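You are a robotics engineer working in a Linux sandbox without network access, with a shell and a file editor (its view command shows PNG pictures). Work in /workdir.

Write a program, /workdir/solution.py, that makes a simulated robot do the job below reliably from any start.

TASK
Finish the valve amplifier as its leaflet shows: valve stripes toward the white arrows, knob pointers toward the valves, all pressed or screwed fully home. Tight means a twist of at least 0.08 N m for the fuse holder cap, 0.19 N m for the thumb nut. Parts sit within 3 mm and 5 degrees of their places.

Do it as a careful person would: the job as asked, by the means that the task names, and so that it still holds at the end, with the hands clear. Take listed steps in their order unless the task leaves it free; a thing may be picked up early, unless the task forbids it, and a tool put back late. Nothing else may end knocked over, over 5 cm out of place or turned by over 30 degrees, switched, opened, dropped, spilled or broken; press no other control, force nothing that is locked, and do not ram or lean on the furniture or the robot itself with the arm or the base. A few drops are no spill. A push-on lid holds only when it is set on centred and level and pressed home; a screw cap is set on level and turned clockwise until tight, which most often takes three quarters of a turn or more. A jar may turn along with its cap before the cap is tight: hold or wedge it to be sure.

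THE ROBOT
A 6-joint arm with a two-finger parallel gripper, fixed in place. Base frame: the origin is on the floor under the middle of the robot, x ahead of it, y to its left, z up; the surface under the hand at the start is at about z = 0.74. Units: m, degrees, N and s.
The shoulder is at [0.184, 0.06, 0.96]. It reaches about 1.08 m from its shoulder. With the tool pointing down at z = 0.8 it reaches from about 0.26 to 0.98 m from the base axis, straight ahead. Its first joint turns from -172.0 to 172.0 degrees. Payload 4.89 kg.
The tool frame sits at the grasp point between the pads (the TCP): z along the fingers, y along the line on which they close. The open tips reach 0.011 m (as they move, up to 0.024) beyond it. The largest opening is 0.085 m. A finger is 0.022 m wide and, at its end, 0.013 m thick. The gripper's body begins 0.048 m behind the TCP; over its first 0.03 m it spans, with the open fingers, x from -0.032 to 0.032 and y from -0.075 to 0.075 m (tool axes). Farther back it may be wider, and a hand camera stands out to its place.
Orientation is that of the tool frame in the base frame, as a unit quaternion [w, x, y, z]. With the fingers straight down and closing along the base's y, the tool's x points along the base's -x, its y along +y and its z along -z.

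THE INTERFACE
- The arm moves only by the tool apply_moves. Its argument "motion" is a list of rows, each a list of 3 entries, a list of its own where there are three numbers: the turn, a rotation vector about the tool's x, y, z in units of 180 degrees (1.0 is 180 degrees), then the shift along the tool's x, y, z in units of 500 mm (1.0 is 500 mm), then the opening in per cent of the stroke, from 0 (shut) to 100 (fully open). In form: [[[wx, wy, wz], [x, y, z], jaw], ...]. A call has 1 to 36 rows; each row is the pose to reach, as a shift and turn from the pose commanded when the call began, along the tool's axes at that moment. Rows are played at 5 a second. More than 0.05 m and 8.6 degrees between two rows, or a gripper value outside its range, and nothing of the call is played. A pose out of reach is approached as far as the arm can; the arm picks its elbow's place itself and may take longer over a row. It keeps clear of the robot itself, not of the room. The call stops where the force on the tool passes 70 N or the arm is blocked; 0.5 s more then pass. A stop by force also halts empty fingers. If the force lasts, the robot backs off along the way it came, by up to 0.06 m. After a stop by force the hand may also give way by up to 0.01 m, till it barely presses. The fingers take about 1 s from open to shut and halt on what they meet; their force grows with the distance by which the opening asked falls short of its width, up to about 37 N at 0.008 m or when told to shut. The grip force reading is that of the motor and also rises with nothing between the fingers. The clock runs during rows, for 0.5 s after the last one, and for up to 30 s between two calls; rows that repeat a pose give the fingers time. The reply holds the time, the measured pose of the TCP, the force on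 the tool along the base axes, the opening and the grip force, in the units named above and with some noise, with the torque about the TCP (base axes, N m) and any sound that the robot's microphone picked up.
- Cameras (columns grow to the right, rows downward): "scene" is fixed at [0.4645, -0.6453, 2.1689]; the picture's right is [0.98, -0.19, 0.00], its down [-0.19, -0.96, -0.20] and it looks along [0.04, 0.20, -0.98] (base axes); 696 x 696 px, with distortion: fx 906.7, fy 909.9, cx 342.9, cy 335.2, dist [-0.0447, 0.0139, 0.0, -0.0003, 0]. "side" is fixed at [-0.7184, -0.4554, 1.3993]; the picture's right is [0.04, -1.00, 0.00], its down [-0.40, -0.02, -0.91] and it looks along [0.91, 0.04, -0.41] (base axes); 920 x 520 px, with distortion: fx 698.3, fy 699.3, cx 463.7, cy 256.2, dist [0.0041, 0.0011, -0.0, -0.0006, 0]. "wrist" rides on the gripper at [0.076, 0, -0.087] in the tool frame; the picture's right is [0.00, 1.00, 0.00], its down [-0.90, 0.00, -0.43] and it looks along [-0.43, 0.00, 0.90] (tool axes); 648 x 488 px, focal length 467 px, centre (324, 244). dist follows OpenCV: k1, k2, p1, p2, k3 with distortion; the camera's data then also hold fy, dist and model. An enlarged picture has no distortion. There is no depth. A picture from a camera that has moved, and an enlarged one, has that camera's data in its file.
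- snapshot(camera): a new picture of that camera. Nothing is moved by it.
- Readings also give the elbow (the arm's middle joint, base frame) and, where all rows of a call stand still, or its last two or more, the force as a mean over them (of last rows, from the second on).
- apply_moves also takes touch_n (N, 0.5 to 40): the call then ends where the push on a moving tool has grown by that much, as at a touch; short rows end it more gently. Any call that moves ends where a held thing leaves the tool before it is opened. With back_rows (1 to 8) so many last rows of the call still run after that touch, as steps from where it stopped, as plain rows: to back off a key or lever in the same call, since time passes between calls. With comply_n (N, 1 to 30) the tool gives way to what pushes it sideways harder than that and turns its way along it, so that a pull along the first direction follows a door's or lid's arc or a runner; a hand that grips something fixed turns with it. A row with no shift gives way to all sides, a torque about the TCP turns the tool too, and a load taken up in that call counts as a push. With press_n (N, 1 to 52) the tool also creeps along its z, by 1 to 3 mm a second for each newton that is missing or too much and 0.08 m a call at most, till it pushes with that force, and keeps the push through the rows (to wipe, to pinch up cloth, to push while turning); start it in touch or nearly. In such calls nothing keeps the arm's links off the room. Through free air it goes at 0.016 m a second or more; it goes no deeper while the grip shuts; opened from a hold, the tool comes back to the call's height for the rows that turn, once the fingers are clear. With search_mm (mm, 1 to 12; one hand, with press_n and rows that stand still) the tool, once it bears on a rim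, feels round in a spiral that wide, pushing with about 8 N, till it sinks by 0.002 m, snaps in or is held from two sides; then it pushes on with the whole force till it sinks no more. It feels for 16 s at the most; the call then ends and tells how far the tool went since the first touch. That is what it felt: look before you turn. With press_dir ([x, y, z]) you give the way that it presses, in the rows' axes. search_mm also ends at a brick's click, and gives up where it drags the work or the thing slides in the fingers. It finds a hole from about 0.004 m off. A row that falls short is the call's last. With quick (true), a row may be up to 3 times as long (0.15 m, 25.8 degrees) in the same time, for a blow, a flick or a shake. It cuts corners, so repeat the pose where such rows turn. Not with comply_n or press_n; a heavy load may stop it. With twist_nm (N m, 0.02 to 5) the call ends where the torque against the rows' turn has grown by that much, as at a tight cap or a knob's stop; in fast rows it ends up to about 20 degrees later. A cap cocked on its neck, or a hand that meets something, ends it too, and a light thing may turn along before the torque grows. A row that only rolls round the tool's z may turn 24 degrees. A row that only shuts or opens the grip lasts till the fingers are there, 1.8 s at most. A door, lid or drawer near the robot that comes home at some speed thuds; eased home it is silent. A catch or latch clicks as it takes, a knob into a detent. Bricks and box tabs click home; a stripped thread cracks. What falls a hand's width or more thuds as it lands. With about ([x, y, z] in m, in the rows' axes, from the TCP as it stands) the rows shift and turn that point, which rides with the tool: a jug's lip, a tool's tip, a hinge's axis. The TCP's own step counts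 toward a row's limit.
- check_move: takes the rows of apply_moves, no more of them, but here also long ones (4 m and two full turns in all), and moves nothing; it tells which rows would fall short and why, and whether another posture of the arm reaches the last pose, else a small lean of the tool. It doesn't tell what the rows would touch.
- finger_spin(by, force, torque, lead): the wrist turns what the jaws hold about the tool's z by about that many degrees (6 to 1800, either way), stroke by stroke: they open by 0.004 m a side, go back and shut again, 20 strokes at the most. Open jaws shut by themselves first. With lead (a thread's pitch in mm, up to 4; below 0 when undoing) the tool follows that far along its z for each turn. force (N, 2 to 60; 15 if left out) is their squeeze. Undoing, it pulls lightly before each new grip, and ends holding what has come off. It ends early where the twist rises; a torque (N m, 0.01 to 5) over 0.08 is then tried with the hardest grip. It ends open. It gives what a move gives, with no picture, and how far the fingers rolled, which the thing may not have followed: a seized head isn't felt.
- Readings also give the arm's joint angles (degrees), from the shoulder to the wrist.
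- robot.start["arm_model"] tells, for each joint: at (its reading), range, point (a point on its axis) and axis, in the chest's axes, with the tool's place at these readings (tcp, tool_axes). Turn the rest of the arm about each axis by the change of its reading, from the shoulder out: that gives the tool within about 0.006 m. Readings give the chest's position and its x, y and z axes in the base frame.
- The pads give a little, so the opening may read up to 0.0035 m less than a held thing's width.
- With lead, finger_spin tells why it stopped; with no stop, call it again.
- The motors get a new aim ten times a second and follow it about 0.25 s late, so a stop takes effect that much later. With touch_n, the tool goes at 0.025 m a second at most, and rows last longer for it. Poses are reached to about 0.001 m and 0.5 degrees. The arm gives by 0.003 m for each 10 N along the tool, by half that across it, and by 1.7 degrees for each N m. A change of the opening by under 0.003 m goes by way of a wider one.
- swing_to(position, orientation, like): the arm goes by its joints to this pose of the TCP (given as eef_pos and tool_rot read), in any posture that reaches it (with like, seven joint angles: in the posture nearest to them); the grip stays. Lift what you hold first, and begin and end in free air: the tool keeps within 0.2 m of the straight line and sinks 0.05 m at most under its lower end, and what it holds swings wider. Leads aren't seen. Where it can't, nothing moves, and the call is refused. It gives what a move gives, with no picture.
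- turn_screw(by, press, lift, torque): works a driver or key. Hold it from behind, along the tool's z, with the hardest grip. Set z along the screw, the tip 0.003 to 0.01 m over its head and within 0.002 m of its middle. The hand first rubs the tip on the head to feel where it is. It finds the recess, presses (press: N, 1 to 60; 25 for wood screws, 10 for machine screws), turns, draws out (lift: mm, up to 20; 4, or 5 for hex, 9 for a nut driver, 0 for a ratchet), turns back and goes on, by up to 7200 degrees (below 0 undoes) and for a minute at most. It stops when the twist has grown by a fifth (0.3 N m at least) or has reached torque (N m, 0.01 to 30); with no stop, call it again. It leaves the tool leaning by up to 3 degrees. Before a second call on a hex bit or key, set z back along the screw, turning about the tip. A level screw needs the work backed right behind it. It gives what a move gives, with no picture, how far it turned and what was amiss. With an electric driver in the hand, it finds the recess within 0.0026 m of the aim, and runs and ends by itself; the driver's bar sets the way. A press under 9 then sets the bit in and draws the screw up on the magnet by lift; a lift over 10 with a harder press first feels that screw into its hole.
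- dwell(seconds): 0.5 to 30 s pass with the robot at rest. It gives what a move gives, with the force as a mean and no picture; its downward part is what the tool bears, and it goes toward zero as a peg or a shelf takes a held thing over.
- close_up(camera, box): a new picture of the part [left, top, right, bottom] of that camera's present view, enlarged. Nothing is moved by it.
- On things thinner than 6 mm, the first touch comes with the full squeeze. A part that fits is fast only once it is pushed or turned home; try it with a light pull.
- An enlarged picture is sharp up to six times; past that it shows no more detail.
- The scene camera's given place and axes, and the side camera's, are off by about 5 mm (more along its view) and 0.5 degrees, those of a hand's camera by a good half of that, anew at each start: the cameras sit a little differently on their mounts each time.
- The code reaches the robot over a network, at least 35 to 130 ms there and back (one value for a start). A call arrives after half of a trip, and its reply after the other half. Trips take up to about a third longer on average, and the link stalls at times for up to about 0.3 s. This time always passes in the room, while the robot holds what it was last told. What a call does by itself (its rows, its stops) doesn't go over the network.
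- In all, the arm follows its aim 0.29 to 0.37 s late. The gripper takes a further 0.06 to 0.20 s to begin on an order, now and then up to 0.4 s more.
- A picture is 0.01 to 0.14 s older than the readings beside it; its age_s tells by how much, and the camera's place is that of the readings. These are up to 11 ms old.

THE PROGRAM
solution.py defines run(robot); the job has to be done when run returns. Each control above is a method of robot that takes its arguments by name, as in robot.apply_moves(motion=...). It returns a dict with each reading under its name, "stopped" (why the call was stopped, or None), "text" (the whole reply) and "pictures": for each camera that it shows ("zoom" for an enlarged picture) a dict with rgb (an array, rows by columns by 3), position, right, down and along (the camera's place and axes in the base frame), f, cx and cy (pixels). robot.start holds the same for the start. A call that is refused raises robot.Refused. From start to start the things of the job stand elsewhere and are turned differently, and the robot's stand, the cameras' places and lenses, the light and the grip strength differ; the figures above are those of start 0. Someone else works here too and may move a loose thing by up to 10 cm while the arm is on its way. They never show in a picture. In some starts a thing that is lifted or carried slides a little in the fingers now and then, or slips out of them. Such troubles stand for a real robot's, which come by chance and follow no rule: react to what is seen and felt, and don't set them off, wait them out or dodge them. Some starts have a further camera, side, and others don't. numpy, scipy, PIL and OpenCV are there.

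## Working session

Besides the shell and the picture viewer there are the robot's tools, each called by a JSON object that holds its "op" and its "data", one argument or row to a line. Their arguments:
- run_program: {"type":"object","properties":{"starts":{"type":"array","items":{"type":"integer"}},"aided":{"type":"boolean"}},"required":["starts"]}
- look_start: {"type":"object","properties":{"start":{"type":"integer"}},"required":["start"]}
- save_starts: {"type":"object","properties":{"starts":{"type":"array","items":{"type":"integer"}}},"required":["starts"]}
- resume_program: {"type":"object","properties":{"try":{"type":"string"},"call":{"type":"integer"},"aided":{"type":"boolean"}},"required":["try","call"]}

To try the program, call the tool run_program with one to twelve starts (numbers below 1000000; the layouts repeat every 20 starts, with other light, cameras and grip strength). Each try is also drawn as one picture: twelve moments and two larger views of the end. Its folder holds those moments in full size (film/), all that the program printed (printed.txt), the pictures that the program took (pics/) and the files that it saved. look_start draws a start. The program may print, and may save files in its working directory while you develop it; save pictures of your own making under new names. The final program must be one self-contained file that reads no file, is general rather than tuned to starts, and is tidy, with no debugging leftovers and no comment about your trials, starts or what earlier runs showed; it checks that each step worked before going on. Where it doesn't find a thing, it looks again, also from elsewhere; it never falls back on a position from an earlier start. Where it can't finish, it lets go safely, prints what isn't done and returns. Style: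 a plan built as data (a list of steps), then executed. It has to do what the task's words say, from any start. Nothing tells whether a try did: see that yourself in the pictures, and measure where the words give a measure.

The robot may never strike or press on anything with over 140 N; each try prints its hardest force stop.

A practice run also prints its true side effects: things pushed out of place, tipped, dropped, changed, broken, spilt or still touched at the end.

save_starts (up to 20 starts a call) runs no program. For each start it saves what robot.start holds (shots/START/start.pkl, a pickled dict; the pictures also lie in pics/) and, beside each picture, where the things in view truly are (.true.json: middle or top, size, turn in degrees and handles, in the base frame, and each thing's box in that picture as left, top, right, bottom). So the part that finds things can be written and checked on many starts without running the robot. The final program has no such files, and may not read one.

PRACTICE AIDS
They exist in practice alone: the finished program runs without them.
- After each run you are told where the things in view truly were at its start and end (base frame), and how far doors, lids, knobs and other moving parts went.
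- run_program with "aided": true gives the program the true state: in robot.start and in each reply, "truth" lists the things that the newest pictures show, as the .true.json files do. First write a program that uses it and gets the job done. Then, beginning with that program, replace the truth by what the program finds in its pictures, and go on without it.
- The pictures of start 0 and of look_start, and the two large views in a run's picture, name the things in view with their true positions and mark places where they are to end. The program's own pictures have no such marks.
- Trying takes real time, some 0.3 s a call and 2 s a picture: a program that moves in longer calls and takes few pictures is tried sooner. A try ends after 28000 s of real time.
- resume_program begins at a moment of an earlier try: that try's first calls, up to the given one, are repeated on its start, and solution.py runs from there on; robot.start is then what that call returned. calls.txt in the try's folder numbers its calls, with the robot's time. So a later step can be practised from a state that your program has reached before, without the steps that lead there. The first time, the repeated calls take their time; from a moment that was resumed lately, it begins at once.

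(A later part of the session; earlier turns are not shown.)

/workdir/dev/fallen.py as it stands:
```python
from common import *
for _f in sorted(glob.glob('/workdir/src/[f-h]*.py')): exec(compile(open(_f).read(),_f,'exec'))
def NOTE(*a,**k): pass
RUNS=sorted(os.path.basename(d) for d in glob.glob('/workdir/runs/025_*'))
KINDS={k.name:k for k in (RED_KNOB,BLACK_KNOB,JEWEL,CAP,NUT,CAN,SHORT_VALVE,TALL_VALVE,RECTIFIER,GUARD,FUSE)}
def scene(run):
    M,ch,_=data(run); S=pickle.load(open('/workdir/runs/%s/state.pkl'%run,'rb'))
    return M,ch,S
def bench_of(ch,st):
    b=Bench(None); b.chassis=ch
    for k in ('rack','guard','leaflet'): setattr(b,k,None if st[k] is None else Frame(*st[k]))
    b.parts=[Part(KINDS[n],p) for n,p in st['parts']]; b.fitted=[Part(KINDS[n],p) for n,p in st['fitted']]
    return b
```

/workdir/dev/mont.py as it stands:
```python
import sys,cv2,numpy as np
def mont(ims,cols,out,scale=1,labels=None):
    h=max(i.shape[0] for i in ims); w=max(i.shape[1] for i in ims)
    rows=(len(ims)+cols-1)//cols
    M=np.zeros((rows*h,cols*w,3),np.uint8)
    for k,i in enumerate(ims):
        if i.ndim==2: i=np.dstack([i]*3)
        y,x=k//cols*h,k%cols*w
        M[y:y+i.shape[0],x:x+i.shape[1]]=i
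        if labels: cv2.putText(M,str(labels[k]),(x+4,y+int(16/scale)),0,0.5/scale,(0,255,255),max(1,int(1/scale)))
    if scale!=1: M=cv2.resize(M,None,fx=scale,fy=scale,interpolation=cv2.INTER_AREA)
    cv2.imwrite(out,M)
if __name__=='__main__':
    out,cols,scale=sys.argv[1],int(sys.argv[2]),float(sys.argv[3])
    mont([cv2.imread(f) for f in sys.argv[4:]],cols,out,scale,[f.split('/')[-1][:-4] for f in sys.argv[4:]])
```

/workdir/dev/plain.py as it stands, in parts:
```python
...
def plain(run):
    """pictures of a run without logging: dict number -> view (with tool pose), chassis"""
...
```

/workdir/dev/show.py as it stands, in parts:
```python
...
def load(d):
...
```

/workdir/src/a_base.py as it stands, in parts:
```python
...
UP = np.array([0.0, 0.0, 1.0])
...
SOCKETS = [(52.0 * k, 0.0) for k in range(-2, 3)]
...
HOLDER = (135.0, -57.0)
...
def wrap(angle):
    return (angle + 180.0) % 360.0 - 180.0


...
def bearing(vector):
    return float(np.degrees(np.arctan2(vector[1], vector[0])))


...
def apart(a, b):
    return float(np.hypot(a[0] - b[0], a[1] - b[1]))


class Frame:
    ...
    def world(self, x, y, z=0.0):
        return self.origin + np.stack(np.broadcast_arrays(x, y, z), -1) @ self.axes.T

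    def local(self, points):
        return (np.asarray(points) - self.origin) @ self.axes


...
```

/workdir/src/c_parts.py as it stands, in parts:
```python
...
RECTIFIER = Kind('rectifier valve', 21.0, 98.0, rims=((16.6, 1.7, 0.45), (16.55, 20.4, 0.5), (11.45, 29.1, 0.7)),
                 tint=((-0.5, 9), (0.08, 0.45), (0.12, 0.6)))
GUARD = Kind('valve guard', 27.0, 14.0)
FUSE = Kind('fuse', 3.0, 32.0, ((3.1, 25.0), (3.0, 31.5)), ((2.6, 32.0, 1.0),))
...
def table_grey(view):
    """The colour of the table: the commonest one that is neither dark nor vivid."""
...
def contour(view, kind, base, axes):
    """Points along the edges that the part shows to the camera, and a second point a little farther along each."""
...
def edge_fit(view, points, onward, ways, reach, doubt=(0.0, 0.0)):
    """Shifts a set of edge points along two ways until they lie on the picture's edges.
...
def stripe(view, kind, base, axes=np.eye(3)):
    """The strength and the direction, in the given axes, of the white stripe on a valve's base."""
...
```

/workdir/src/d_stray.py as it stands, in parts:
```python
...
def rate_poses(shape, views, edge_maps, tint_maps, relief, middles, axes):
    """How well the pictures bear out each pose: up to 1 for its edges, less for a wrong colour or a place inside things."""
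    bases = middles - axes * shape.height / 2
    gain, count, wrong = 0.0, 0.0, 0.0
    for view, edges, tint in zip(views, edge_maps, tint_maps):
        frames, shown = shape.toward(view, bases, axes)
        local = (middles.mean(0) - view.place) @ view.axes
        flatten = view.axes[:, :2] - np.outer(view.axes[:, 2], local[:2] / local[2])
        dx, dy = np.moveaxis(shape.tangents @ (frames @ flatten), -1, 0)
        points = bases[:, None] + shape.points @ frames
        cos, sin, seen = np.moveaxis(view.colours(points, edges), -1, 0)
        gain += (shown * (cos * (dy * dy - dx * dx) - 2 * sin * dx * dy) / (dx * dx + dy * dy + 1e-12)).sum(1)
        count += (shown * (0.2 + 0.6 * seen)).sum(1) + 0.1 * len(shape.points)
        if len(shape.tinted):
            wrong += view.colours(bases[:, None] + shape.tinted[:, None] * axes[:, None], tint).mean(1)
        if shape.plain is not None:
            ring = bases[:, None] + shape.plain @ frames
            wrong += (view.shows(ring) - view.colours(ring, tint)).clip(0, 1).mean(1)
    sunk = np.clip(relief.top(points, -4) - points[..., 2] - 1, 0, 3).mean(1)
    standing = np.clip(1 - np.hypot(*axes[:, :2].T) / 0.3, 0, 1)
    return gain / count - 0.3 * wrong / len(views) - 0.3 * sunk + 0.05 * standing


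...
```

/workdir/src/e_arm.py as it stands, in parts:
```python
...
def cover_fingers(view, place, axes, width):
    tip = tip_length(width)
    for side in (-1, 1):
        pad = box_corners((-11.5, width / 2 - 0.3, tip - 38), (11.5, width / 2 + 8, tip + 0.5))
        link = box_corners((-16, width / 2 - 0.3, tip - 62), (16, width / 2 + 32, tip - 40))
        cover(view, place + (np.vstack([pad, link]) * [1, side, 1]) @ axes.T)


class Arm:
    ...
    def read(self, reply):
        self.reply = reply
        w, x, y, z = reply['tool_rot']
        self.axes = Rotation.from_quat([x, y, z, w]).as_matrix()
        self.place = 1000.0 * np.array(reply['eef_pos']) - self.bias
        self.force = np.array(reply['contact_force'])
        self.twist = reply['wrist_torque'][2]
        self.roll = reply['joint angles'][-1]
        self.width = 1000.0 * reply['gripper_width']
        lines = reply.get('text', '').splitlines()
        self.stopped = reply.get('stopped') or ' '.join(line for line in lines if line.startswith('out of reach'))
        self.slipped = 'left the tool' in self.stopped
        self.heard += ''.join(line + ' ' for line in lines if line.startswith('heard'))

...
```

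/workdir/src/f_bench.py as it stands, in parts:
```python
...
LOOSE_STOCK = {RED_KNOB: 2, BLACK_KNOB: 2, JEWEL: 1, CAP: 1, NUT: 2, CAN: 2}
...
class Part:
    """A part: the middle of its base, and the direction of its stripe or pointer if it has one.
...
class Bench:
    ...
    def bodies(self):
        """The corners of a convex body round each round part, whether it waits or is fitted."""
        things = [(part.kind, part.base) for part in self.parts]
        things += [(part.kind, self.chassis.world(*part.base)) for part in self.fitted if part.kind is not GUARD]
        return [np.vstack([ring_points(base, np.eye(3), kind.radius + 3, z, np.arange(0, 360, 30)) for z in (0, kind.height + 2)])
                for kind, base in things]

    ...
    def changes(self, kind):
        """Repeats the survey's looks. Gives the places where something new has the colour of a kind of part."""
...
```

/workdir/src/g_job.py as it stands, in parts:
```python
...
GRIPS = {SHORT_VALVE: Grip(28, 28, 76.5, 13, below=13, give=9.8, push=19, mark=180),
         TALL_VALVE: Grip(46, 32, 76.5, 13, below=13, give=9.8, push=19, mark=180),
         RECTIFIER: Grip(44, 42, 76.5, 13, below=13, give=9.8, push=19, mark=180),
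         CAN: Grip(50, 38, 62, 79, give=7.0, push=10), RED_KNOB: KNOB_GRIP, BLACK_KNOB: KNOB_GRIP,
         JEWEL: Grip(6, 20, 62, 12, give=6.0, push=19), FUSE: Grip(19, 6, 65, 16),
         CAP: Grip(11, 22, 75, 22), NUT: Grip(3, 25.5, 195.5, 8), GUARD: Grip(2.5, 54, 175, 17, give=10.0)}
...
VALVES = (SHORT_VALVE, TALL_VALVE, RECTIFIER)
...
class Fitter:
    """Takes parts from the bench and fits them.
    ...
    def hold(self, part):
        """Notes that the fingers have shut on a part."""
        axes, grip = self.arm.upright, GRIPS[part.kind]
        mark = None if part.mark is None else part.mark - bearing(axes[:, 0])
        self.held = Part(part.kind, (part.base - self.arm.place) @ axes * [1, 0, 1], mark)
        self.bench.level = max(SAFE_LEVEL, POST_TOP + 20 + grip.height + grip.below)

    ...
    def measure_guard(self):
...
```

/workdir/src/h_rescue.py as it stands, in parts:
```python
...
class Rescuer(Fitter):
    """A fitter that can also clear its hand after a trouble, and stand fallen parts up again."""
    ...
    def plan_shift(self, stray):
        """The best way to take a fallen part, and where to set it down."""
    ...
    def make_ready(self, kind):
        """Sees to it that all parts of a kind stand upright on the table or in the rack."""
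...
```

```bash
cd /workdir/dev; cat proto.py | head -60; cat show.py
```

```text
from fallen import *

SHORT_VALVE.tint=((-9, 9), (0.5, 9), (-0.25, 0.3))
RECTIFIER.tint=((-0.5, 9), (0.08, 0.45), (0.12, 0.6))
TALL_VALVE.tint=((-9, -0.55), (-0.15, 0.2), (-0.25, 0.1))
GUARD.tint=((0.0, 9), (0.0, 0.3), (0.05, 0.45))
FUSE.tint=((0.0, 9), (-0.15, 0.18), (-0.25, 0.15))

def bodies(self):
    """The corners of boxes round the parts that wait or are fitted."""
    things = [(part.kind, Frame(part.base, 0.0)) for part in self.parts]
    things += [(part.kind, Frame(self.chassis.world(*part.base), self.chassis.yaw)) for part in self.fitted]
    things += [(GUARD, self.guard)] * (self.guard is not None)
    out=[]
    for kind, frame in things:
        if kind is GUARD: out.append(frame.world(*box_corners((-171, -30, 0), (171, 30, 16)).T))
        else: out.append(np.vstack([ring_points(frame.origin, np.eye(3), kind.radius + 3, z, np.arange(0, 360, 30)) for z in (0, kind.height + 2)]))
    return out

def emptied(view, bodies):
    """The view with the bodies painted over from their surroundings."""
    mask = View(view.picture); mask.place, mask.axes = view.place, view.axes
    for corners in bodies: cover(mask, corners)
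    mask.rgb = cv2.inpaint(view.rgb, 1 - mask.clear, 2, cv2.INPAINT_TELEA)
    return mask

def news(pairs, kind, points, relief):
    total, weight = 0.0, 0.0
    for old, new in pairs:
        seen = new.shows(points) & old.sees(points)
        seen[seen] = ~relief.hides(points[seen], new.place)
        before, now = (view.colours(points, cv2.GaussianBlur(view.rgb, (0, 0), 1.2)) for view in (old, new))
        light, red, yellow = tints(now, before)
        change = np.clip(np.sqrt(light ** 2 + 4 * red ** 2 + 4 * yellow ** 2) / 0.25 - 0.5, 0, 1)
        total, weight = total + seen * change * likeness(now, table_grey(new), kind.tint), weight + seen
    return total / (weight + 0.7)

def search(b, pairs, kind):
    relief = Relief(b.chassis.origin, b.columns(np.zeros(3)))
    x, y = grid(520, 290, 2.0)
    points = b.chassis.world(x, y + 40)
    size = min(kind.radius, 16.0)
    points[..., 2] = relief.top(points) + min(size, kind.height)
    raw = news(pairs, kind, points, relief)
    score = cv2.GaussianBlur(raw.astype(np.float32), (0, 0), 0.25 * size if kind not in (CAN,GUARD) else kind.radius*0.4)
    rows, cols = np.nonzero((score == ndimage.maximum_filter(score, 25)) & (score > 0.08))
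    return sorted(((float(score[r, c]), points[r, c]) for r, c in zip(rows, cols)), key=lambda c: -c[0]), raw

def setup(run):
    M,ch,S=scene(run); first,last=bench_of(ch,S['first']),bench_of(ch,S['last'])
    n=S['first']['refs']; n0=S['first']['n']
    olds=[m['view'] for m in M[:n0]]; assert len(olds)==n
    news_=[m['view'] for m in M[S['last']['n']:S['last']['n']+n]]
    B=bodies(first); pairs=[(emptied(o,B),v) for o,v in zip(olds,news_)]
    for v in news_:
        for c in bodies(last): cover(v,c)
    return M,ch,S,last,pairs
NAME={'short preamp valve':[SHORT_VALVE],'tall power valve':[TALL_VALVE],'bulbous rectifier valve':[RECTIFIER],'valve shield can':[CAN],'pointer knob':[RED_KNOB,BLACK_KNOB],'lamp jewel':[JEWEL],'fuse holder cap':[CAP],'thumb nut':[NUT],'fuse':[FUSE],'valve guard':[GUARD]}
def kind_of(t,M,n):
    ks=NAME[t['name']]
import sys,pickle,glob,os,cv2,numpy as np
sys.path.insert(0,os.path.dirname(__file__))
from mont import mont
def load(d):
    if os.path.isdir('/workdir/runs/'+d): d='/workdir/runs/'+d
    if not os.path.isdir(d): d=sorted(glob.glob('/workdir/runs/'+d+'*'))[-1]
    M=[]
    for name in sorted(glob.glob(d+'/meta*.pks')):
        f=open(name,'rb')
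        while True:
            try: m=pickle.load(f)
            except Exception: break
            m['rgb']=cv2.imdecode(m.pop('png'),1); M.append(m)
    return M
if __name__=='__main__':
    M=load(sys.argv[1]); pats=sys.argv[4:]
    I=[i for i,m in enumerate(M) if not pats or str(i) in pats or any(p in m['tag'] for p in pats if not p.isdigit())]
    mont([M[i]['rgb'][...,::-1] for i in I],int(sys.argv[2]),'/tmp/a.png',float(sys.argv[3]),['%d %s'%(i,M[i]['tag']) for i in I])
```

```bash
cd /workdir/dev; cat > t_shift.py <<'EOF'
from t_fit import *
fits={}
for f in 'abj': fits.update(pickle.load(open('/tmp/fits_%s.pkl'%f,'rb')))
class R: pass
def rescuer(run):
    M,ch,S=scene(run); r=R(); r.start=pickle.load(open('/workdir/shots/%d/start.pkl'%(int(run[-2:])%20),'rb'))
    f=Rescuer(r); b=bench_of(ch,S['last']); b.arm=f.arm; f.bench=b
    b.vacated=[p for n,p in S['first']['parts'] if KINDS[n] in LOOSE_STOCK and all(apart(p,q.base)>3 for q in b.parts)]
    return f,M,ch,S
if __name__=='__main__':
  for run in RUNS[int(sys.argv[1])::2]:
    f,M,ch,S=rescuer(run)
    for (r,n),(k,base,axis) in fits.items():
        if r!=run: continue
        kind=KINDS[k]; t0=time.time(); tilt=np.degrees(np.arccos(axis[2])); p=ch.local(base)
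        if tilt<14 and (p[2]<3 and kind not in VALVES): continue
        try:
            hold,(spot,heading,lean)=f.plan_shift(Part(kind,base,axis=axis))
            print(run[-2:],n,k[:9],p,'tilt %d'%tilt,'| worth %.1f lean %d -> %d'%(hold.worth,hold.lean,hold.release),'up' if hold.upright else 'LIE','foot',hold.foot,'to',ch.local(spot)[:2],'turn %d'%wrap(heading-hold.heading),'%.1fs'%(time.time()-t0),flush=True)
        except Trouble as e: print(run[-2:],n,k[:9],p,'tilt %d'%tilt,'NONE %.1fs'%(time.time()-t0),flush=True)
EOF
export OMP_NUM_THREADS=1 MALLOC_TRIM_THRESHOLD_=4000000000 MALLOC_MMAP_THRESHOLD_=2000000000; (python3 t_shift.py 0 > /tmp/s0.txt 2>&1 & python3 t_shift.py 1 > /tmp/s1.txt 2>&1; wait); cat /tmp/s0.txt /tmp/s1.txt | sort -k3,3 
```

```text
61 98 black kno [ 35.8 -29.1  73.2] tilt 89 NONE 0.2s
62 57 black kno [ 63.7 -26.3  62. ] tilt 5 | worth 32.9 lean 0 -> 5 up foot [  4.7   0.  -26.3] to [352.   8.] turn 4 1.7s
70 86 black kno [ 51.7 -52.   61.9] tilt 4 | worth 33.0 lean 0 -> -2 up foot [ -5.4   0.  -26.1] to [347.  49.] turn 0 2.5s
74 102 black kno [ 78.1 -83.7  61.5] tilt 3 | worth 32.5 lean 0 -> 3 up foot [ -1.    0.  -26.2] to [370. 110.] turn -2 2.6s
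64 115 fuse hold [214.2 -98.2  10.6] tilt 89 | worth 13.3 lean 0 -> 0 LIE foot [  1.4   0.  -29.9] to [390. -32.] turn -63 0.7s
66 92 fuse hold [219.9 108.5  10.9] tilt 89 | worth 17.6 lean 0 -> 0 LIE foot [  2.4   0.  -25.9] to [373. 119.] turn 81 1.2s
68 96 fuse hold [362.  140.5  10.9] tilt 89 | worth 30.5 lean -35 -> 54 up foot [-16.6   0.  -24.2] to [328. 215.] turn -3 0.7s
74 118 fuse hold [249.1  27.   10.5] tilt 90 | worth 11.3 lean 0 -> 0 LIE foot [-10.5   0.  -30.1] to [370. 110.] turn 15 0.5s
75 91 fuse hold [305.2 -14.   10.8] tilt 91 | worth 17.8 lean 0 -> 1 LIE foot [  0.1   0.  -26.5] to [ 338. -149.] turn -1 0.4s
61 102 lamp jewe [206.  -45.4  16.3] tilt 128 NONE 0.2s
64 111 lamp jewe [194.7 -43.5  17.8] tilt 155 NONE 0.7s
70 98 lamp jewe [121.9  25.6  80.4] tilt 153 NONE 0.2s
74 114 lamp jewe [139.5  14.9  61.3] tilt 1 NONE 1.1s
61 90 rectifier [-203.6  137.6   22.9] tilt 94 NONE 0.4s
63 96 rectifier [-219.7  141.4   17.6] tilt 90 NONE 0.2s
65 84 rectifier [-229.5   77.1   15.7] tilt 86 NONE 0.2s
66 76 rectifier [-157.2  159.1   17.7] tilt 89 NONE 0.2s
69 86 rectifier [245.3 -22.6  15.8] tilt 85 NONE 0.2s
74 94 rectifier [-275.9  117.7   36.9] tilt 88 | worth 16.4 lean 0 -> -1 LIE foot [  3.3   0.  -31.3] to [370. 110.] turn 0 0.4s
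61 94 red knob [  81.1 -119.5   11.6] tilt 90 NONE 0.3s
62 53 red knob [169.2 -51.6  62.2] tilt 5 | worth 33.7 lean 0 -> -1 up foot [  0.4   0.  -25.5] to [352.   8.] turn 5 2.4s
63 100 red knob [ 21.  -26.9  80.2] tilt 178 | worth 6.0 lean 55 -> -35 LIE foot [ 16.    0.  -27.6] to [368. -76.] turn -19 2.0s
63 108 red knob [ 89.1 -78.5  72.7] tilt 87 NONE 0.2s
66 88 red knob [127.5 -41.7  73.6] tilt 91 NONE 0.3s
69 90 red knob [ 151.8 -134.3   12.1] tilt 91 | worth 27.1 lean -35 -> 56 up foot [-16.2   0.  -23.6] to [287. -53.] turn -91 0.5s
70 94 red knob [ 81.4 -35.9  80.4] tilt 178 | worth 4.7 lean -35 -> 53 LIE foot [-18.5   0.  -24.2] to [347.  49.] turn 167 1.8s
74 110 red knob [178.7   7.9  61.1] tilt 3 | worth 29.4 lean 40 -> 41 up foot [ -8.2   0.  -27.7] to [370. 110.] turn -14 1.7s
75 83 red knob [ 69.1 -22.5  80.3] tilt 177 | worth 1.8 lean -42 -> 46 LIE foot [-19.8   0.  -26.6] to [ 338. -149.] turn -2 1.4s
61 82 shield ca [40.1 12.5 74.7] tilt 41 | worth 28.7 lean 0 -> -41 up foot [  5.    0.  -78.1] to [304.5 111. ] turn -2 0.8s
63 88 shield ca [-125.7  128.5   20.2] tilt 91 NONE 0.5s
64 79 shield ca [248.2  75.8  19.3] tilt 90 | worth 31.0 lean -42 -> 48 up foot [ -8.2   0.  -50.2] to [390. -32.] turn -46 0.9s
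65 72 shield ca [-11.   12.1  73.9] tilt 40 | worth 30.8 lean 0 -> -40 up foot [ 15.    0.  -63.1] to [319. 139.] turn -5 1.6s
65 76 shield ca [311.2  32.   19.4] tilt 90 | worth 17.7 lean 0 -> 0 LIE foot [  0.2   0.  -30. ] to [319. 139.] turn -33 1.1s
66 68 shield ca [284.5  96.9  20. ] tilt 90 | worth 28.7 lean -35 -> 55 up foot [ -9.    0.  -32.2] to [373. 119.] turn 47 1.5s
66 72 shield ca [326.4 157.   19.5] tilt 90 | worth 31.1 lean -42 -> 48 up foot [ -8.1   0.  -50.3] to [373. 119.] turn -4 1.0s
68 88 shield ca [278.  177.1  19. ] tilt 89 | worth 24.8 lean -35 -> 54 up foot [-17.3   0.  -34.3] to [328. 215.] turn -2 0.7s
70 78 shield ca [335.7 144.6  19.7] tilt 90 | worth 17.7 lean 0 -> 0 LIE foot [  0.2   0.  -30. ] to [347.  49.] turn -75 0.7s
74 78 shield ca [292.9  99.7  83.1] tilt 179 | worth 15.1 lean -42 -> 47 LIE foot [-10.    0.  -26.4] to [370. 110.] turn 4 5.5s
75 71 shield ca [ 85.1  66.3 115.9] tilt 0 | worth 34.0 lean 0 -> 0 up foot [ -0.    0.  -54.9] to [ 338. -149.] turn -10 5.6s
75 75 shield ca [202.5  83.8  19.5] tilt 90 | worth 25.8 lean -35 -> 55 up foot [-17.5   0.  -56.1] to [ 338. -149.] turn 4 0.6s
77 74 shield ca [315.1  27.7  20.1] tilt 90 | worth 29.4 lean 62 -> -28 up foot [  5.2   0.  -65.6] to [375.  90.] turn 16 0.7s
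61 78 short val [-338.4  -14.    16. ] tilt 92 NONE 0.2s
63 80 short val [-186.7 -161.3   15. ] tilt 90 | worth 17.4 lean 0 -> 0 LIE foot [ -3.8   0.  -30. ] to [368. -76.] turn 136 0.6s
63 84 short val [-181.7  109.7   15.2] tilt 89 | worth 17.5 lean 0 -> 0 LIE foot [ -2.1   0.  -31. ] to [368. -76.] turn -143 0.7s
65 68 short val [-192.7  -71.3   15.3] tilt 90 | worth 31.1 lean -35 -> 55 up foot [-12.7   0.  -39.7] to [-286.2  -30. ] turn 87 0.8s
68 76 short val [-296.   -23.7   14.9] tilt 91 NONE 0.2s
68 84 short val [-198.1   45.8   16.2] tilt 91 NONE 0.2s
77 70 short val [-367.1  262.9   16.2] tilt 92 | worth 17.6 lean 0 -> -2 LIE foot [ -0.5   0.  -26.8] to [375.  90.] turn -28 0.6s
61 86 tall valv [-286.2  125.9   16.2] tilt 90 | worth 17.2 lean 0 -> 0 LIE foot [  5.    0.  -27.6] to [304.5 111. ] turn 13 0.6s
63 92 tall valv [-196.7  -41.8   15.7] tilt 90 NONE 0.3s
64 91 tall valv [-44.5  37.   78.9] tilt 91 NONE 0.3s
65 80 tall valv [-342.9   57.    16.1] tilt 90 | worth 31.2 lean -35 -> 55 up foot [-11.8   0.  -50.5] to [-286.2  -30. ] turn 49 0.6s
70 82 tall valv [-238.7  183.2   42.8] tilt 112 | worth 16.5 lean 0 -> -22 LIE foot [  7.    0.  -33.4] to [347.  49.] turn -54 0.5s
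74 86 tall valv [-27.   34.2  77.2] tilt 88 NONE 0.3s
77 78 tall valv [-93.3 122.   18.4] tilt 92 NONE 0.3s
62 65 thumb nut [-32.   46.1  62.1] tilt 5 NONE 1.3s
```

```bash
cd /workdir/dev; cat > t_mock.py <<'EOF'
from t_shift import *
exec(open('/workdir/src/i_plan.py').read())
def NOTE(*a,**k): print('   *',*a)
def FORCE(k): return False
class Mock:
    class Refused(Exception): pass
    def __init__(self,start,M):
        self.start=start; self.r=dict(start); self.M=M; self.n=0; self.hold=None; self.pool=M
    def apply_moves(self,motion,**kw):
        assert 1<=len(motion)<=36
        w,x,y,z=self.r['tool_rot']; R0=Rotation.from_quat([x,y,z,w]); p0=np.array(self.r['eef_pos'])
        pr,pp=Rotation.identity(),np.zeros(3)
        for t,s,j in motion:
            r=Rotation.from_rotvec(np.array(t)*np.pi); s=np.array(s)*0.5
            assert np.degrees((pr.inv()*r).magnitude())<=8.6 and np.linalg.norm(s-pp)<=0.05,(np.degrees((pr.inv()*r).magnitude()),np.linalg.norm(s-pp))
            pr,pp=r,s
        R=R0*pr; p=p0+R0.apply(pp); x,y,z,w=R.as_quat()
        h0,h1=(bearing(q.as_matrix()[:,1]) for q in (R0,R)); piv=f.arm.pivot/1000
        ja=list(self.r['joint angles']); ja[-1]+=wrap(bearing(p-piv)-bearing(p0-piv))-wrap(h1-h0)
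        self.r=dict(self.r,eef_pos=list(p),tool_rot=[w,x,y,z],gripper_width=max(j*0.00085,(self.hold or 0)/1000),text='',stopped=None); self.r['joint angles']=ja; self.n+=1
        return self.r
    def pic(self,zoom):
        p=1000*np.array(self.r['eef_pos'])
        m=min((m for m in self.pool if (m['f']>500)==zoom),key=lambda m:np.linalg.norm(m['tool']-p)); return m
    def snapshot(self,camera): return {'pictures':{'wrist':self.pic(False)}}
    def close_up(self,camera,box): return {'pictures':{'zoom':self.pic(True)}}
run_,kind=sys.argv[1],KINDS[sys.argv[2]]
f,M,ch,S=rescuer(run_); f.arm.robot=mock=Mock(f.arm.robot.start,M); f.arm.mount=M[-1]['mount']; b=f.bench
first=bench_of(ch,S['first']); b.surveyed=first.bodies(); n=S['first']['refs']
for m in M[:n]:
    b.references.append((m['tool'],bearing(m['axes'][:,1])-90,float(np.degrees(np.arcsin(m['axes'][2,0]))),m['view']))
b.grey=table_grey(M[10]['view']); mock.pool=M[S['last']['n']:]; mock.hold=GRIPS[kind].width
for t,n in S['things']: print(t['name'],ch.local(1000*np.array(t['centre'])),t['tilt'])
t0=time.time(); print(ch.local(b.changes(kind))[:6],time.time()-t0)
RESCUE_ROUNDS=1
f.make_ready(kind); print('done',mock.n,[(p.kind.name,p.sure) for p in b.parts if p.kind is kind],time.time()-t0)
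EOF
export OMP_NUM_THREADS=1 MALLOC_TRIM_THRESHOLD_=4000000000 MALLOC_MMAP_THRESHOLD_=2000000000; (python3 t_mock.py 025_start66 "shield can" > /tmp/s0.txt 2>&1 & python3 t_mock.py 025_start65 "short valve" > /tmp/s1.txt 2>&1; wait); cat /tmp/s0.txt /tmp/s1.txt
```

```text
Still running in the background as job /tmp/bash_jobs.1000/6d0abe399be1 (pid 3619).
```

```bash
cat /tmp/s0.txt /tmp/s1.txt; ps aux | grep t_mock | head; free -m; uptime
```

```text
agent     3759  0.0  0.0   4320  2688 ?        S    19:34   0:00 grep t_mock
               total        used        free      shared  buff/cache   available
Mem:            3991        1586        2382          13         252        2404
Swap:              0           0           0
 19:34:14 up  2:56,  0 users,  load average: 2.23, 2.07, 1.60
```

```bash
cd /workdir/dev; kill -- -$(cat /tmp/bash_jobs.1000/6d0abe399be1/pid); sed -i '1i import faulthandler; faulthandler.dump_traceback_later(100, exit=True)' t_mock.py; export OMP_NUM_THREADS=1 MALLOC_TRIM_THRESHOLD_=4000000000 MALLOC_MMAP_THRESHOLD_=2000000000; timeout 120 python3 -u t_mock.py 025_start66 "shield can" 2>&1 | tail -40
```

```text
valve shield can [293.1  55.2  20.1] 90
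valve shield can [358.1 129.2  19.1] 90
bulbous rectifier valve [-115.9  153.7   18.1] 88
pointer knob [ 118.4 -107.8   12.1] 90
pointer knob [229.   38.5   9.1] 0
pointer knob [117.3 -39.9  74.1] 90
fuse holder cap [224.9 121.4  11.1] 90
[[-102.   150.    16. ]
 [ 278.    62.    16. ]
 [ 368.   110.    16. ]
 [-264.    92.    36. ]
 [ 232.    38.    16. ]
 [   6.   284.    37.7]] 2.1921920776367188
Timeout (0:01:40)!
Thread 0x00007f090f4b4780 (most recent call first):
  File "/workdir/src/a_base.py", line 54 in pointing_down
  File "/workdir/src/e_arm.py", line 125 in route
  File "/workdir/src/e_arm.py", line 148 in travel
  File "/workdir/src/f_bench.py", line 52 in go
  File "/workdir/src/f_bench.py", line 60 in face
  File "/workdir/src/f_bench.py", line 259 in locate
  File "/workdir/src/f_bench.py", line 276 in find_stray
  File "/workdir/src/h_rescue.py", line 156 in make_ready
  File "/workdir/dev/t_mock.py", line 37 in <module>
```

```bash
cd /workdir/dev; python3 - <<'EOF'
s=open('t_mock.py').read()
s=s.replace("pr,pp=Rotation.identity(),np.zeros(3)","pr,pp,dh=Rotation.identity(),np.zeros(3),0")
s=s.replace("            pr,pp=r,s\n","            dh+=wrap(bearing((R0*r).as_matrix()[:,1])-bearing((R0*pr).as_matrix()[:,1])); pr,pp=r,s\n")
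s=s.replace("-wrap(h1-h0)","-dh; print('      move',np.round(ch.local(1000*p)),round(ja[-1]),len(motion)) if os.environ.get('V') else 0")
open('t_mock.py','w').write(s)
EOF
export OMP_NUM_THREADS=1 MALLOC_TRIM_THRESHOLD_=4000000000 MALLOC_MMAP_THRESHOLD_=2000000000; V=1 timeout 120 python3 -u t_mock.py 025_start66 "shield can" 2>&1 | tail -70 | cut -c1-250
```

```text
      move [ 53.  67. 286.] -100 8
      move [-15.  28. 285.] -44 10
      move [  88. -131.  302.] -27 10
      move [-81.  72. 278.] 82 15
      move [ 11. -89. 287.] 74 9
      move [157.  40. 394.] 59 11
      move [ 289. -157.  320.] -54 15
      move [289.  33. 321.] -44 8
      move [  0. 109. 437.] -16 13
      move [-235.   38.  355.] -73 14
      move [-207.   36.  247.] -32 9
      move [-341.   44.  247.] 58 14
      move [-20. 232. 249.] -150 27
      move [-20.  68. 249.] -59 15
      move [-184.   68.  249.] 46 15
      move [-184.  232.  249.] 132 15
      move [360. 144. 249.] 165 16
      move [360. -20. 249.] -97 35
      move [196. -20. 249.] 8 15
      move [196. 144. 249.] 102 15
      move [292.  65.  88.] -56 31
      move [292.  65.  28.] -56 16
      move [292.  65.  28.] -56 2
      move [292.  65.  68.] -56 8
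      move [365. 123.  72.] -106 31
      move [365. 123.  20.] -106 27
      move [365. 123.  20.] -106 2
      move [365. 123. 107.] -106 17
      move [365. 123. 275.] -106 14
      move [365. 123. 275.] -106 1
      move [448. 188. 252.] 165 36
      move [448. 188. 252.] 165 2
      move [455.  37. 252.] -101 36
      move [291.  37. 252.] 1 15
      move [291. 201. 252.] 97 15
      move [  4. -44. 369.] -17 24
      move [ -2. -60. 278.] -14 6
      move [-92. -60. 279.] -4 6
      move [ 28. -99. 279.] -98 13
      move [ 53.  67. 286.] -100 8
      move [-15.  28. 285.] -44 10
      move [  88. -131.  302.] -27 10
      move [-81.  72. 278.] 82 15
      move [ 11. -89. 287.] 74 9
      move [157.  40. 394.] 59 11
      move [ 289. -157.  320.] -54 15
      move [289.  33. 321.] -44 8
      move [  0. 109. 437.] -16 13
      move [-235.   38.  355.] -73 14
      move [-207.   36.  247.] -32 9
      move [-341.   44.  247.] 58 14
      move [-20. 232. 249.] -150 27
      move [-20.  68. 249.] -59 15
      move [-184.   68.  249.] 46 15
      move [-184.  232.  249.] 132 15
      move [360. 144. 249.] 165 16
      move [360. -20. 249.] -97 35
      move [196. -20. 249.] 8 15
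      move [196. 144. 249.] 102 15
      move [292.  65.  88.] -56 31
      move [292.  65.  28.] -56 16
      move [292.  65.  28.] -56 2
      move [292.  65.  68.] -56 8
      move [365. 123.  72.] -106 31
      move [365. 123.  20.] -106 27
      move [365. 123.  20.] -106 2
      move [365. 123. 107.] -106 17
      move [365. 123. 275.] -106 14
      move [365. 123. 275.] -106 1
done 245 [('shield can', False)] 69.76930618286133
```

```bash
cd /workdir/dev; cat t_g.py plain.py; cat /tmp/m.py; cat ../runs/026_start111/printed.txt ../runs/026_start114/printed.txt; head -30 ../runs/026_start111/calls.txt | cut -c1-200; wc -l ../runs/026_start111/calls.txt; cat drops.py
```

```text
from plain import *
from scipy.optimize import minimize
def rate(view,emap,base,axes):
    p,o=GUARD_EDGES; a=view.pixels(base+p@axes.T); d=view.pixels(base+o@axes.T)-a
    e=cv2.remap(emap,a[None].astype(np.float32),None,cv2.INTER_LINEAR)[0]; dx,dy=d.T
    return ((e[:,0]*(dy*dy-dx*dx)-2*e[:,1]*dx*dy)/(dx*dx+dy*dy)).sum()/(e[:,2].sum()+10)
for run,ks in (('026_start106',(599,622,659,684)),('026_start103',None)):
    V,ch=plain(run)
    if ks is None: ks=[k for k,v in V.items() if v.cam=='wrist' and k>560 and 215<ch.local(v.tool)[2]<243 and np.hypot(*ch.local(v.tool)[:2])<10]
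    for k in ks:
        v=V[k]; cover_fingers(v,v.tool,v.tool_axes,53); up=v.tool_axes*[-1,1,-1]; g=GRIPS[GUARD]
        def pose(x):
            A=up@Rotation.from_euler('zy',[x[3],x[4]],degrees=True).as_matrix(); return v.tool+up@(x[:3]+[0,0,14-g.height])-A[:,2]*14,A
        E=[edge_map(v,v.tool,b) for b in (1.2,0.4)]
        best=[]
        for pitch in range(-15,16,3):
            for dz in (0,-3,-6):
              for dx in (-4,0,4):
                x=np.array([dx,0,dz,0,pitch],float); best.append((rate(v,E[0],*pose(x)),x))
        out=[]
        for _,x in sorted(best,key=lambda b:-b[0])[:6]:
            for e in E: r=minimize(lambda x:-rate(v,e,*pose(x)),x,method='Nelder-Mead',options=dict(initial_simplex=np.vstack([x,x+np.eye(5)]),xatol=0.02,fatol=1e-3)); x=r.x
            out.append((-r.fun,x))
        s,x=max(out,key=lambda o:o[0]); print(run,k,'%.2f'%s,'dx dy dz yaw pitch',x, ch.local(v.tool))
from fallen import *
def plain(run):
    """pictures of a run without logging: dict number -> view (with tool pose), chassis"""
    P={}
    for f in sorted(glob.glob('/workdir/runs/%s/pics/*.json'%run)):
        n,cam=os.path.basename(f)[:-5].split('_')
        if cam in('wrist','zoom') and int(n)>0:
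            p=json.load(open(f)); p['rgb']=cv2.imread(f[:-4]+'png')[...,::-1].copy(); p['cam']=cam; P[int(n)]=p
    K=sorted(P); _,ch=spot_chassis(View(P[K[0]])); views=[View(P[k]) for k in K[1:9]]
    for reach in (16,2): ch,mount,err=adjust(views,[pin_holes(v,ch,reach) for v in views],ch)
    V={}
    for k,p in P.items():
        v=V[k]=View(p,mount); s,c=np.sin(np.radians(CAMERA_LEAN)),np.cos(np.radians(CAMERA_LEAN))
        v.tool_axes=v.given_axes@np.array([[0,1,0],[-c,0,-s],[-s,0,c]]); v.tool=v.given_place-v.tool_axes@CAMERA_PLACE; v.cam=p['cam']
    return V,ch
def lsq_pose(view, points, onward, base, axes, free, spans=(6,3,1.5,1)):
    pass
import sys,glob,cv2; sys.path.insert(0,'/workdir/dev')
from mont import mont
run=sys.argv[1]; lo,hi=int(sys.argv[2]),int(sys.argv[3]); cols=int(sys.argv[4]); sc=float(sys.argv[5])
F=[f for f in sorted(glob.glob('/workdir/runs/%s/pics/*.png'%run)) if lo<=int(f.split('/')[-1].split('_')[0])<=hi and (len(sys.argv)<7 or sys.argv[6] in f)]
mont([cv2.resize(cv2.imread(f),(648,488)) for f in F],cols,'/tmp/m.png',sc,[f.split('/')[-1][:-4] for f in F])
fuse: the fuse did not sit right
thumb nut: the thumb nut is not where it was seen
The amplifier is finished.
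rectifier valve: the rectifier valve did not sit right
The amplifier is finished.
1 12.3 s apply_moves
2 12.4 s snapshot
3 18.3 s apply_moves
4 18.3 s snapshot
5 20.3 s apply_moves
6 20.3 s snapshot
7 23.6 s apply_moves
8 23.6 s snapshot
9 25.9 s apply_moves
10 25.9 s snapshot
11 28.6 s apply_moves
12 28.6 s snapshot
13 31.3 s apply_moves
14 31.3 s snapshot
15 35.0 s apply_moves
16 35.0 s snapshot
17 37.5 s apply_moves
18 37.5 s snapshot
19 43.8 s apply_moves
20 43.8 s snapshot
21 47.5 s apply_moves
22 47.5 s snapshot
23 49.8 s apply_moves
24 49.8 s snapshot
25 53.1 s apply_moves
26 53.1 s snapshot
27 56.6 s apply_moves
28 56.6 s snapshot
29 66.9 s apply_moves
30 67.0 s snapshot
775 ../runs/026_start111/calls.txt
import re,sys
def drops(run):
    out=[]; L=open('/workdir/runs/%s/log.txt'%run).read().split('\n')
    for i,l in enumerate(L):
        if l.startswith('DROP'):
            pics=[int(m.group(1)) for m in (re.match(r'  # picture (\d+)',x) for x in L[i:i+16]) if m][:5]
            out.append((l[5:l.index(' at ')],pics))
    return out
```

```bash
cd /workdir/dev; ls ../runs/026_start114/pics | grep png | sed -n 15,90p | tr '\n' ' '; echo; ls ../runs/026_start111/pics | grep png | tr '\n' ' ' | cut -c1400-2900; python3 /tmp/m.py 026_start114 150 260 7 0.4 zoom
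```

```text
031_wrist.png 033_wrist.png 036_wrist.png 039_wrist.png 041_wrist.png 044_zoom.png 047_zoom.png 052_zoom.png 055_wrist.png 058_zoom.png 078_zoom.png 080_zoom.png 083_zoom.png 091_zoom.png 094_wrist.png 097_zoom.png 110_zoom.png 112_zoom.png 115_zoom.png 121_zoom.png 125_wrist.png 127_zoom.png 141_zoom.png 143_zoom.png 145_zoom.png 150_zoom.png 153_wrist.png 155_zoom.png 166_zoom.png 168_zoom.png 170_zoom.png 179_zoom.png 182_wrist.png 185_zoom.png 200_zoom.png 209_zoom.png 220_wrist.png 222_wrist.png 225_wrist.png 227_wrist.png 229_zoom.png 231_zoom.png 237_zoom.png 240_wrist.png 242_zoom.png 256_zoom.png 258_zoom.png 260_zoom.png 266_zoom.png 269_wrist.png 271_zoom.png 280_zoom.png 282_zoom.png 284_zoom.png 291_zoom.png 295_wrist.png 297_zoom.png 307_zoom.png 309_zoom.png 311_zoom.png 321_zoom.png 324_wrist.png 326_zoom.png 335_zoom.png 337_zoom.png 339_zoom.png 346_zoom.png 350_wrist.png 352_zoom.png 361_zoom.png 363_zoom.png 365_zoom.png 374_zoom.png 377_wrist.png 379_zoom.png 395_zoom.png 
g 447_zoom.png 449_zoom.png 451_zoom.png 454_zoom.png 458_wrist.png 460_zoom.png 629_zoom.png 630_wrist.png 633_wrist.png 635_wrist.png 641_wrist.png 647_wrist.png 649_zoom.png 651_zoom.png 657_zoom.png 660_wrist.png 662_zoom.png 723_zoom.png 725_zoom.png 727_zoom.png 732_wrist.png 734_wrist.png 736_wrist.png 738_wrist.png 740_zoom.png 742_zoom.png 751_zoom.png 754_wrist.png 756_zoom.png 831_zoom.png 
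```

View /tmp/m.png

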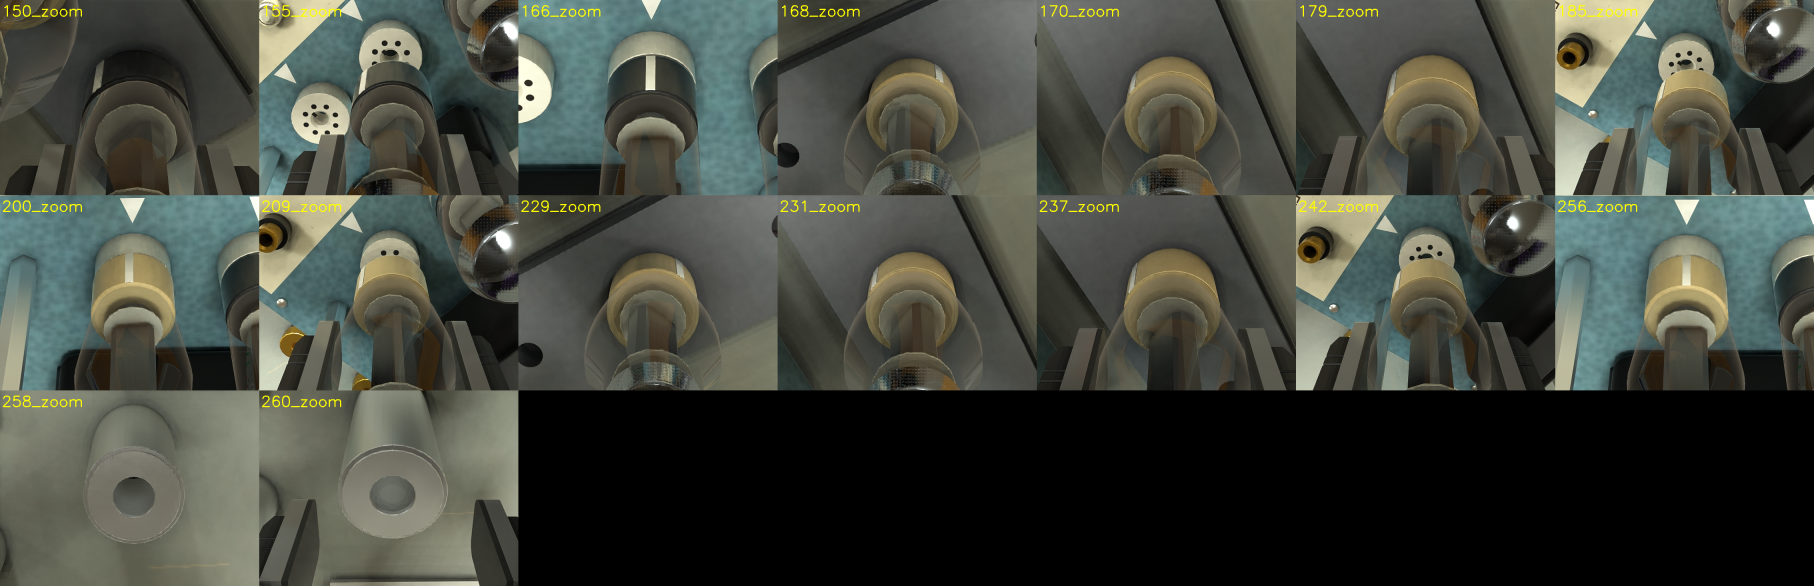

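```bash
cd /workdir/dev; cat > /tmp/q.py <<'EOF'
import sys; sys.path.insert(0,'/workdir/dev')
from plain import *
V,ch=plain('026_start114')
for k in (200,256):
    v=V[k]; base=ch.world(*SOCKETS[4],76.5); s,sh=edge_fit(v,*contour(v,RECTIFIER,base,np.eye(3)),np.array([v.tool_axes[:,1],UP]),(2.5,14),(0,0.005)); st,m=stripe(v,RECTIFIER,base+sh); print(k,s,sh,st,wrap(m-ch.yaw-270))
for k in (179,185,237,242):
    v=V[k]; up=v.tool_axes*[-1,1,-1]; base=v.tool-UP*GRIPS[RECTIFIER].height
    s,sh=edge_fit(v,*contour(v,RECTIFIER,base,up),up.T[[0,2]],(4,4)); s,s2=edge_fit(v,*contour(v,RECTIFIER,base+sh,up),up.T,1.5); print(k,s,(sh+s2)@up,stripe(v,RECTIFIER,base+sh+s2,up), wrap(bearing(up[:,0])-ch.yaw-90))
V,ch=plain('026_start106')
class A: pass
for run,ks in (('026_start106',(599,622,659,684)),('026_start103',(639,669))):
    V,ch=plain(run)
    for k in ks:
        v=V[k]; cover_fingers(v,v.tool,v.tool_axes,53); f=Fitter.__new__(Fitter); f.arm=A(); f.arm.place=v.tool; f.arm.upright=v.tool_axes*[-1,1,-1]; f.arm.look=lambda: v
        f.held=Part(GUARD,-UP*GRIPS[GUARD].height,0.0)
        try: f.measure_guard(); print(run,k,f.held.base+UP*GRIPS[GUARD].height,f.held.mark)
        except Trouble as e: print(run,k,e)
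EOF
python3 /tmp/q.py; python3 /tmp/m.py 026_start111 395 450 6 0.45 zoom
```

```text
200 0.534045481282406 [-0.3 -0.3 -1.8] 0.401803195476532 4.313613323140089
256 0.5630325873479325 [ 0.   0.  -0.5] 0.412858784198761 -0.3532652171186328
179 0.4760952591896057 [-2.2  0.6  4.2] (0.30857840180397034, 230.96296320344644) -23.696748065264842
185 0.26896724104881287 [-4.3  2.  -3.2] (0.014314002357423306, 228.2082051996145) -55.08013604768658
237 0.4946672022342682 [-1.5  0.5  2.8] (0.3509584963321686, 232.60216688809302) -26.86064024318148
242 0.4650537371635437 [-0.9  0.7  3.1] (0.34161049127578735, 233.05190422892957) -55.01664178806807
026_start106 599 [-0.4  0.4 -6.7] 0.06250116537285066
026_start106 622 [-0.3  0.2 -0.5] 0.0007415821930010225
026_start106 659 [-0.3  0.2 -6.8] -0.06425209242544838
026_start106 684 [ 0.4  0.3 -1.6] -0.2417673478486222
026_start103 639 [ 0.7  0.  -4.8] 0.10938183427913373
026_start103 669 [-0.3  0.1 -0.3] 0.022485032425691998
```

View /tmp/m.png

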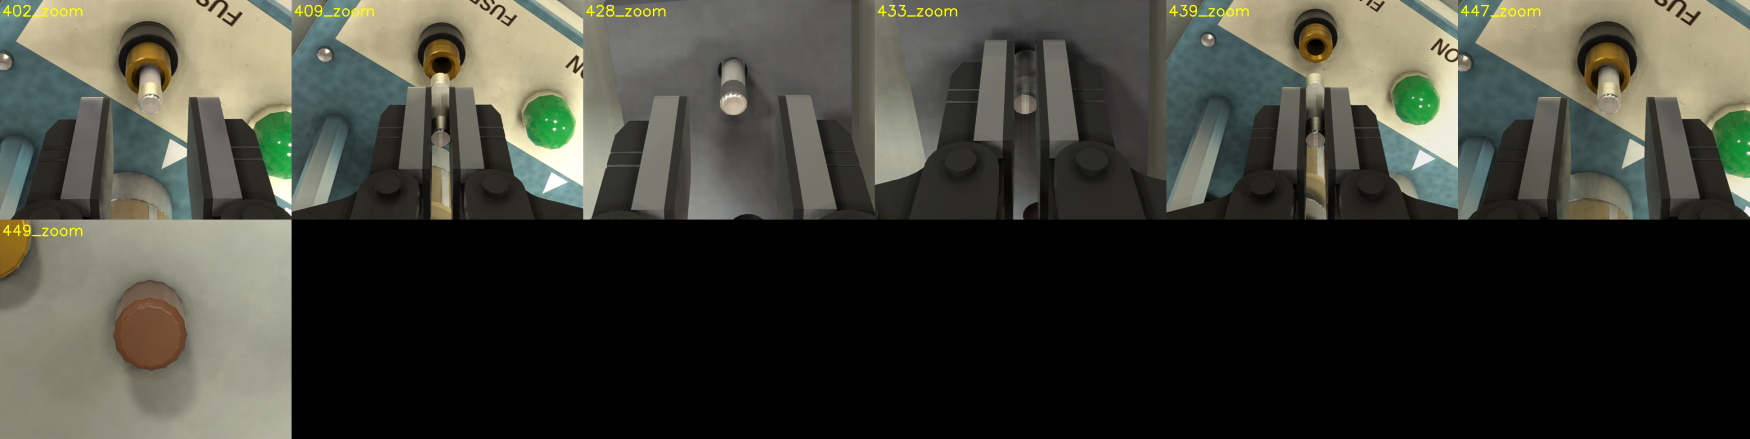

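```bash
cd /workdir/dev; cat > /tmp/q.py <<'EOF'
import sys; sys.path.insert(0,'/workdir/dev')
from plain import *
for run in sorted(os.path.basename(d) for d in glob.glob('/workdir/runs/026_*')):
    V,ch=plain(run); base=ch.world(*HOLDER,65); out=[]
    for k,v in V.items():
        p=ch.local(v.tool)
        if v.cam=='zoom' and apart(p,HOLDER)<4 and 125<p[2]<140 and k<470 and k>300:
            cover_fingers(v,v.tool,v.tool_axes,18)
            s,sh=edge_fit(v,*contour(v,FUSE,base,np.eye(3)),np.array([v.tool_axes[:,1],UP]),(2.5,3.0)); out.append('%d z%d %.2f %s'%(k,p[2],s,sh))
    print(run,*out)
EOF
python3 /tmp/q.py; grep -h "gap fuse [0-9]" ../runs/02[0-4]*/log.txt | cut -c1-40 | sort | head -20
```

```text
026_start100 369 z133 0.42 [-0.  -0.  -0.9]
026_start101 392 z132 0.43 [-0.  -0.   0.1]
026_start102 386 z133 0.39 [0.1 0.3 1. ]
026_start103 405 z132 0.41 [ 0.4 -0.7 -0.2]
026_start104 426 z134 0.37 [0.  0.1 0.9]
026_start106 400 z133 0.40 [ 0.   0.1 -0.3]
026_start108 387 z133 0.41 [0.1 0.3 0.5]
026_start110 426 z132 0.43 [-0.2 -0.7  0.2]
026_start111 402 z132 0.33 [ 0.   0.1 -0.1] 409 z134 0.52 [-0.2 -0.9  0.2] 447 z133 0.34 [-0.  -0.  -0.2]
026_start114
026_start117 414 z133 0.50 [ 0.   0.3 -0.1]
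026_start119
  * gap fuse 0.36 [0.1 0.4 0.6] 0.00 Non
  * gap fuse 0.37 [ 0.   0.  -0.5] 0.00 
  * gap fuse 0.38 [-0.1 -0.3 -0.6] 0.00 
  * gap fuse 0.39 [-0.1 -0.2 -0.2] 0.00 
  * gap fuse 0.39 [0.1 0.2 1.4] 0.00 Non
  * gap fuse 0.40 [ 0.   0.3 -0.8] 0.00 
  * gap fuse 0.40 [0.1 0.4 0.7] 0.00 Non
  * gap fuse 0.41 [ 0.   0.2 -0.1] 0.00 
  * gap fuse 0.41 [-0.  -0.1 -0.8] 0.00 
  * gap fuse 0.41 [-0.1 -0.3 -0.3] 0.00 
  * gap fuse 0.41 [-0.1 -0.4  0.1] 0.00 
  * gap fuse 0.41 [0.  0.  0.4] 0.00 Non
  * gap fuse 0.42 [-0.2 -0.3 -0.1] 0.00 
  * gap fuse 0.44 [-0.  -0.1  0.4] 0.00 
  * gap fuse 0.44 [-0.1 -0.3  0.7] 0.00 
  * gap fuse 0.46 [-0.   0.1 -0.5] 0.00 
  * gap fuse 0.46 [-0.  -0.1  0.5] 0.00 
  * gap fuse 0.47 [ 0.2 -0.5  1.4] 0.00 
```

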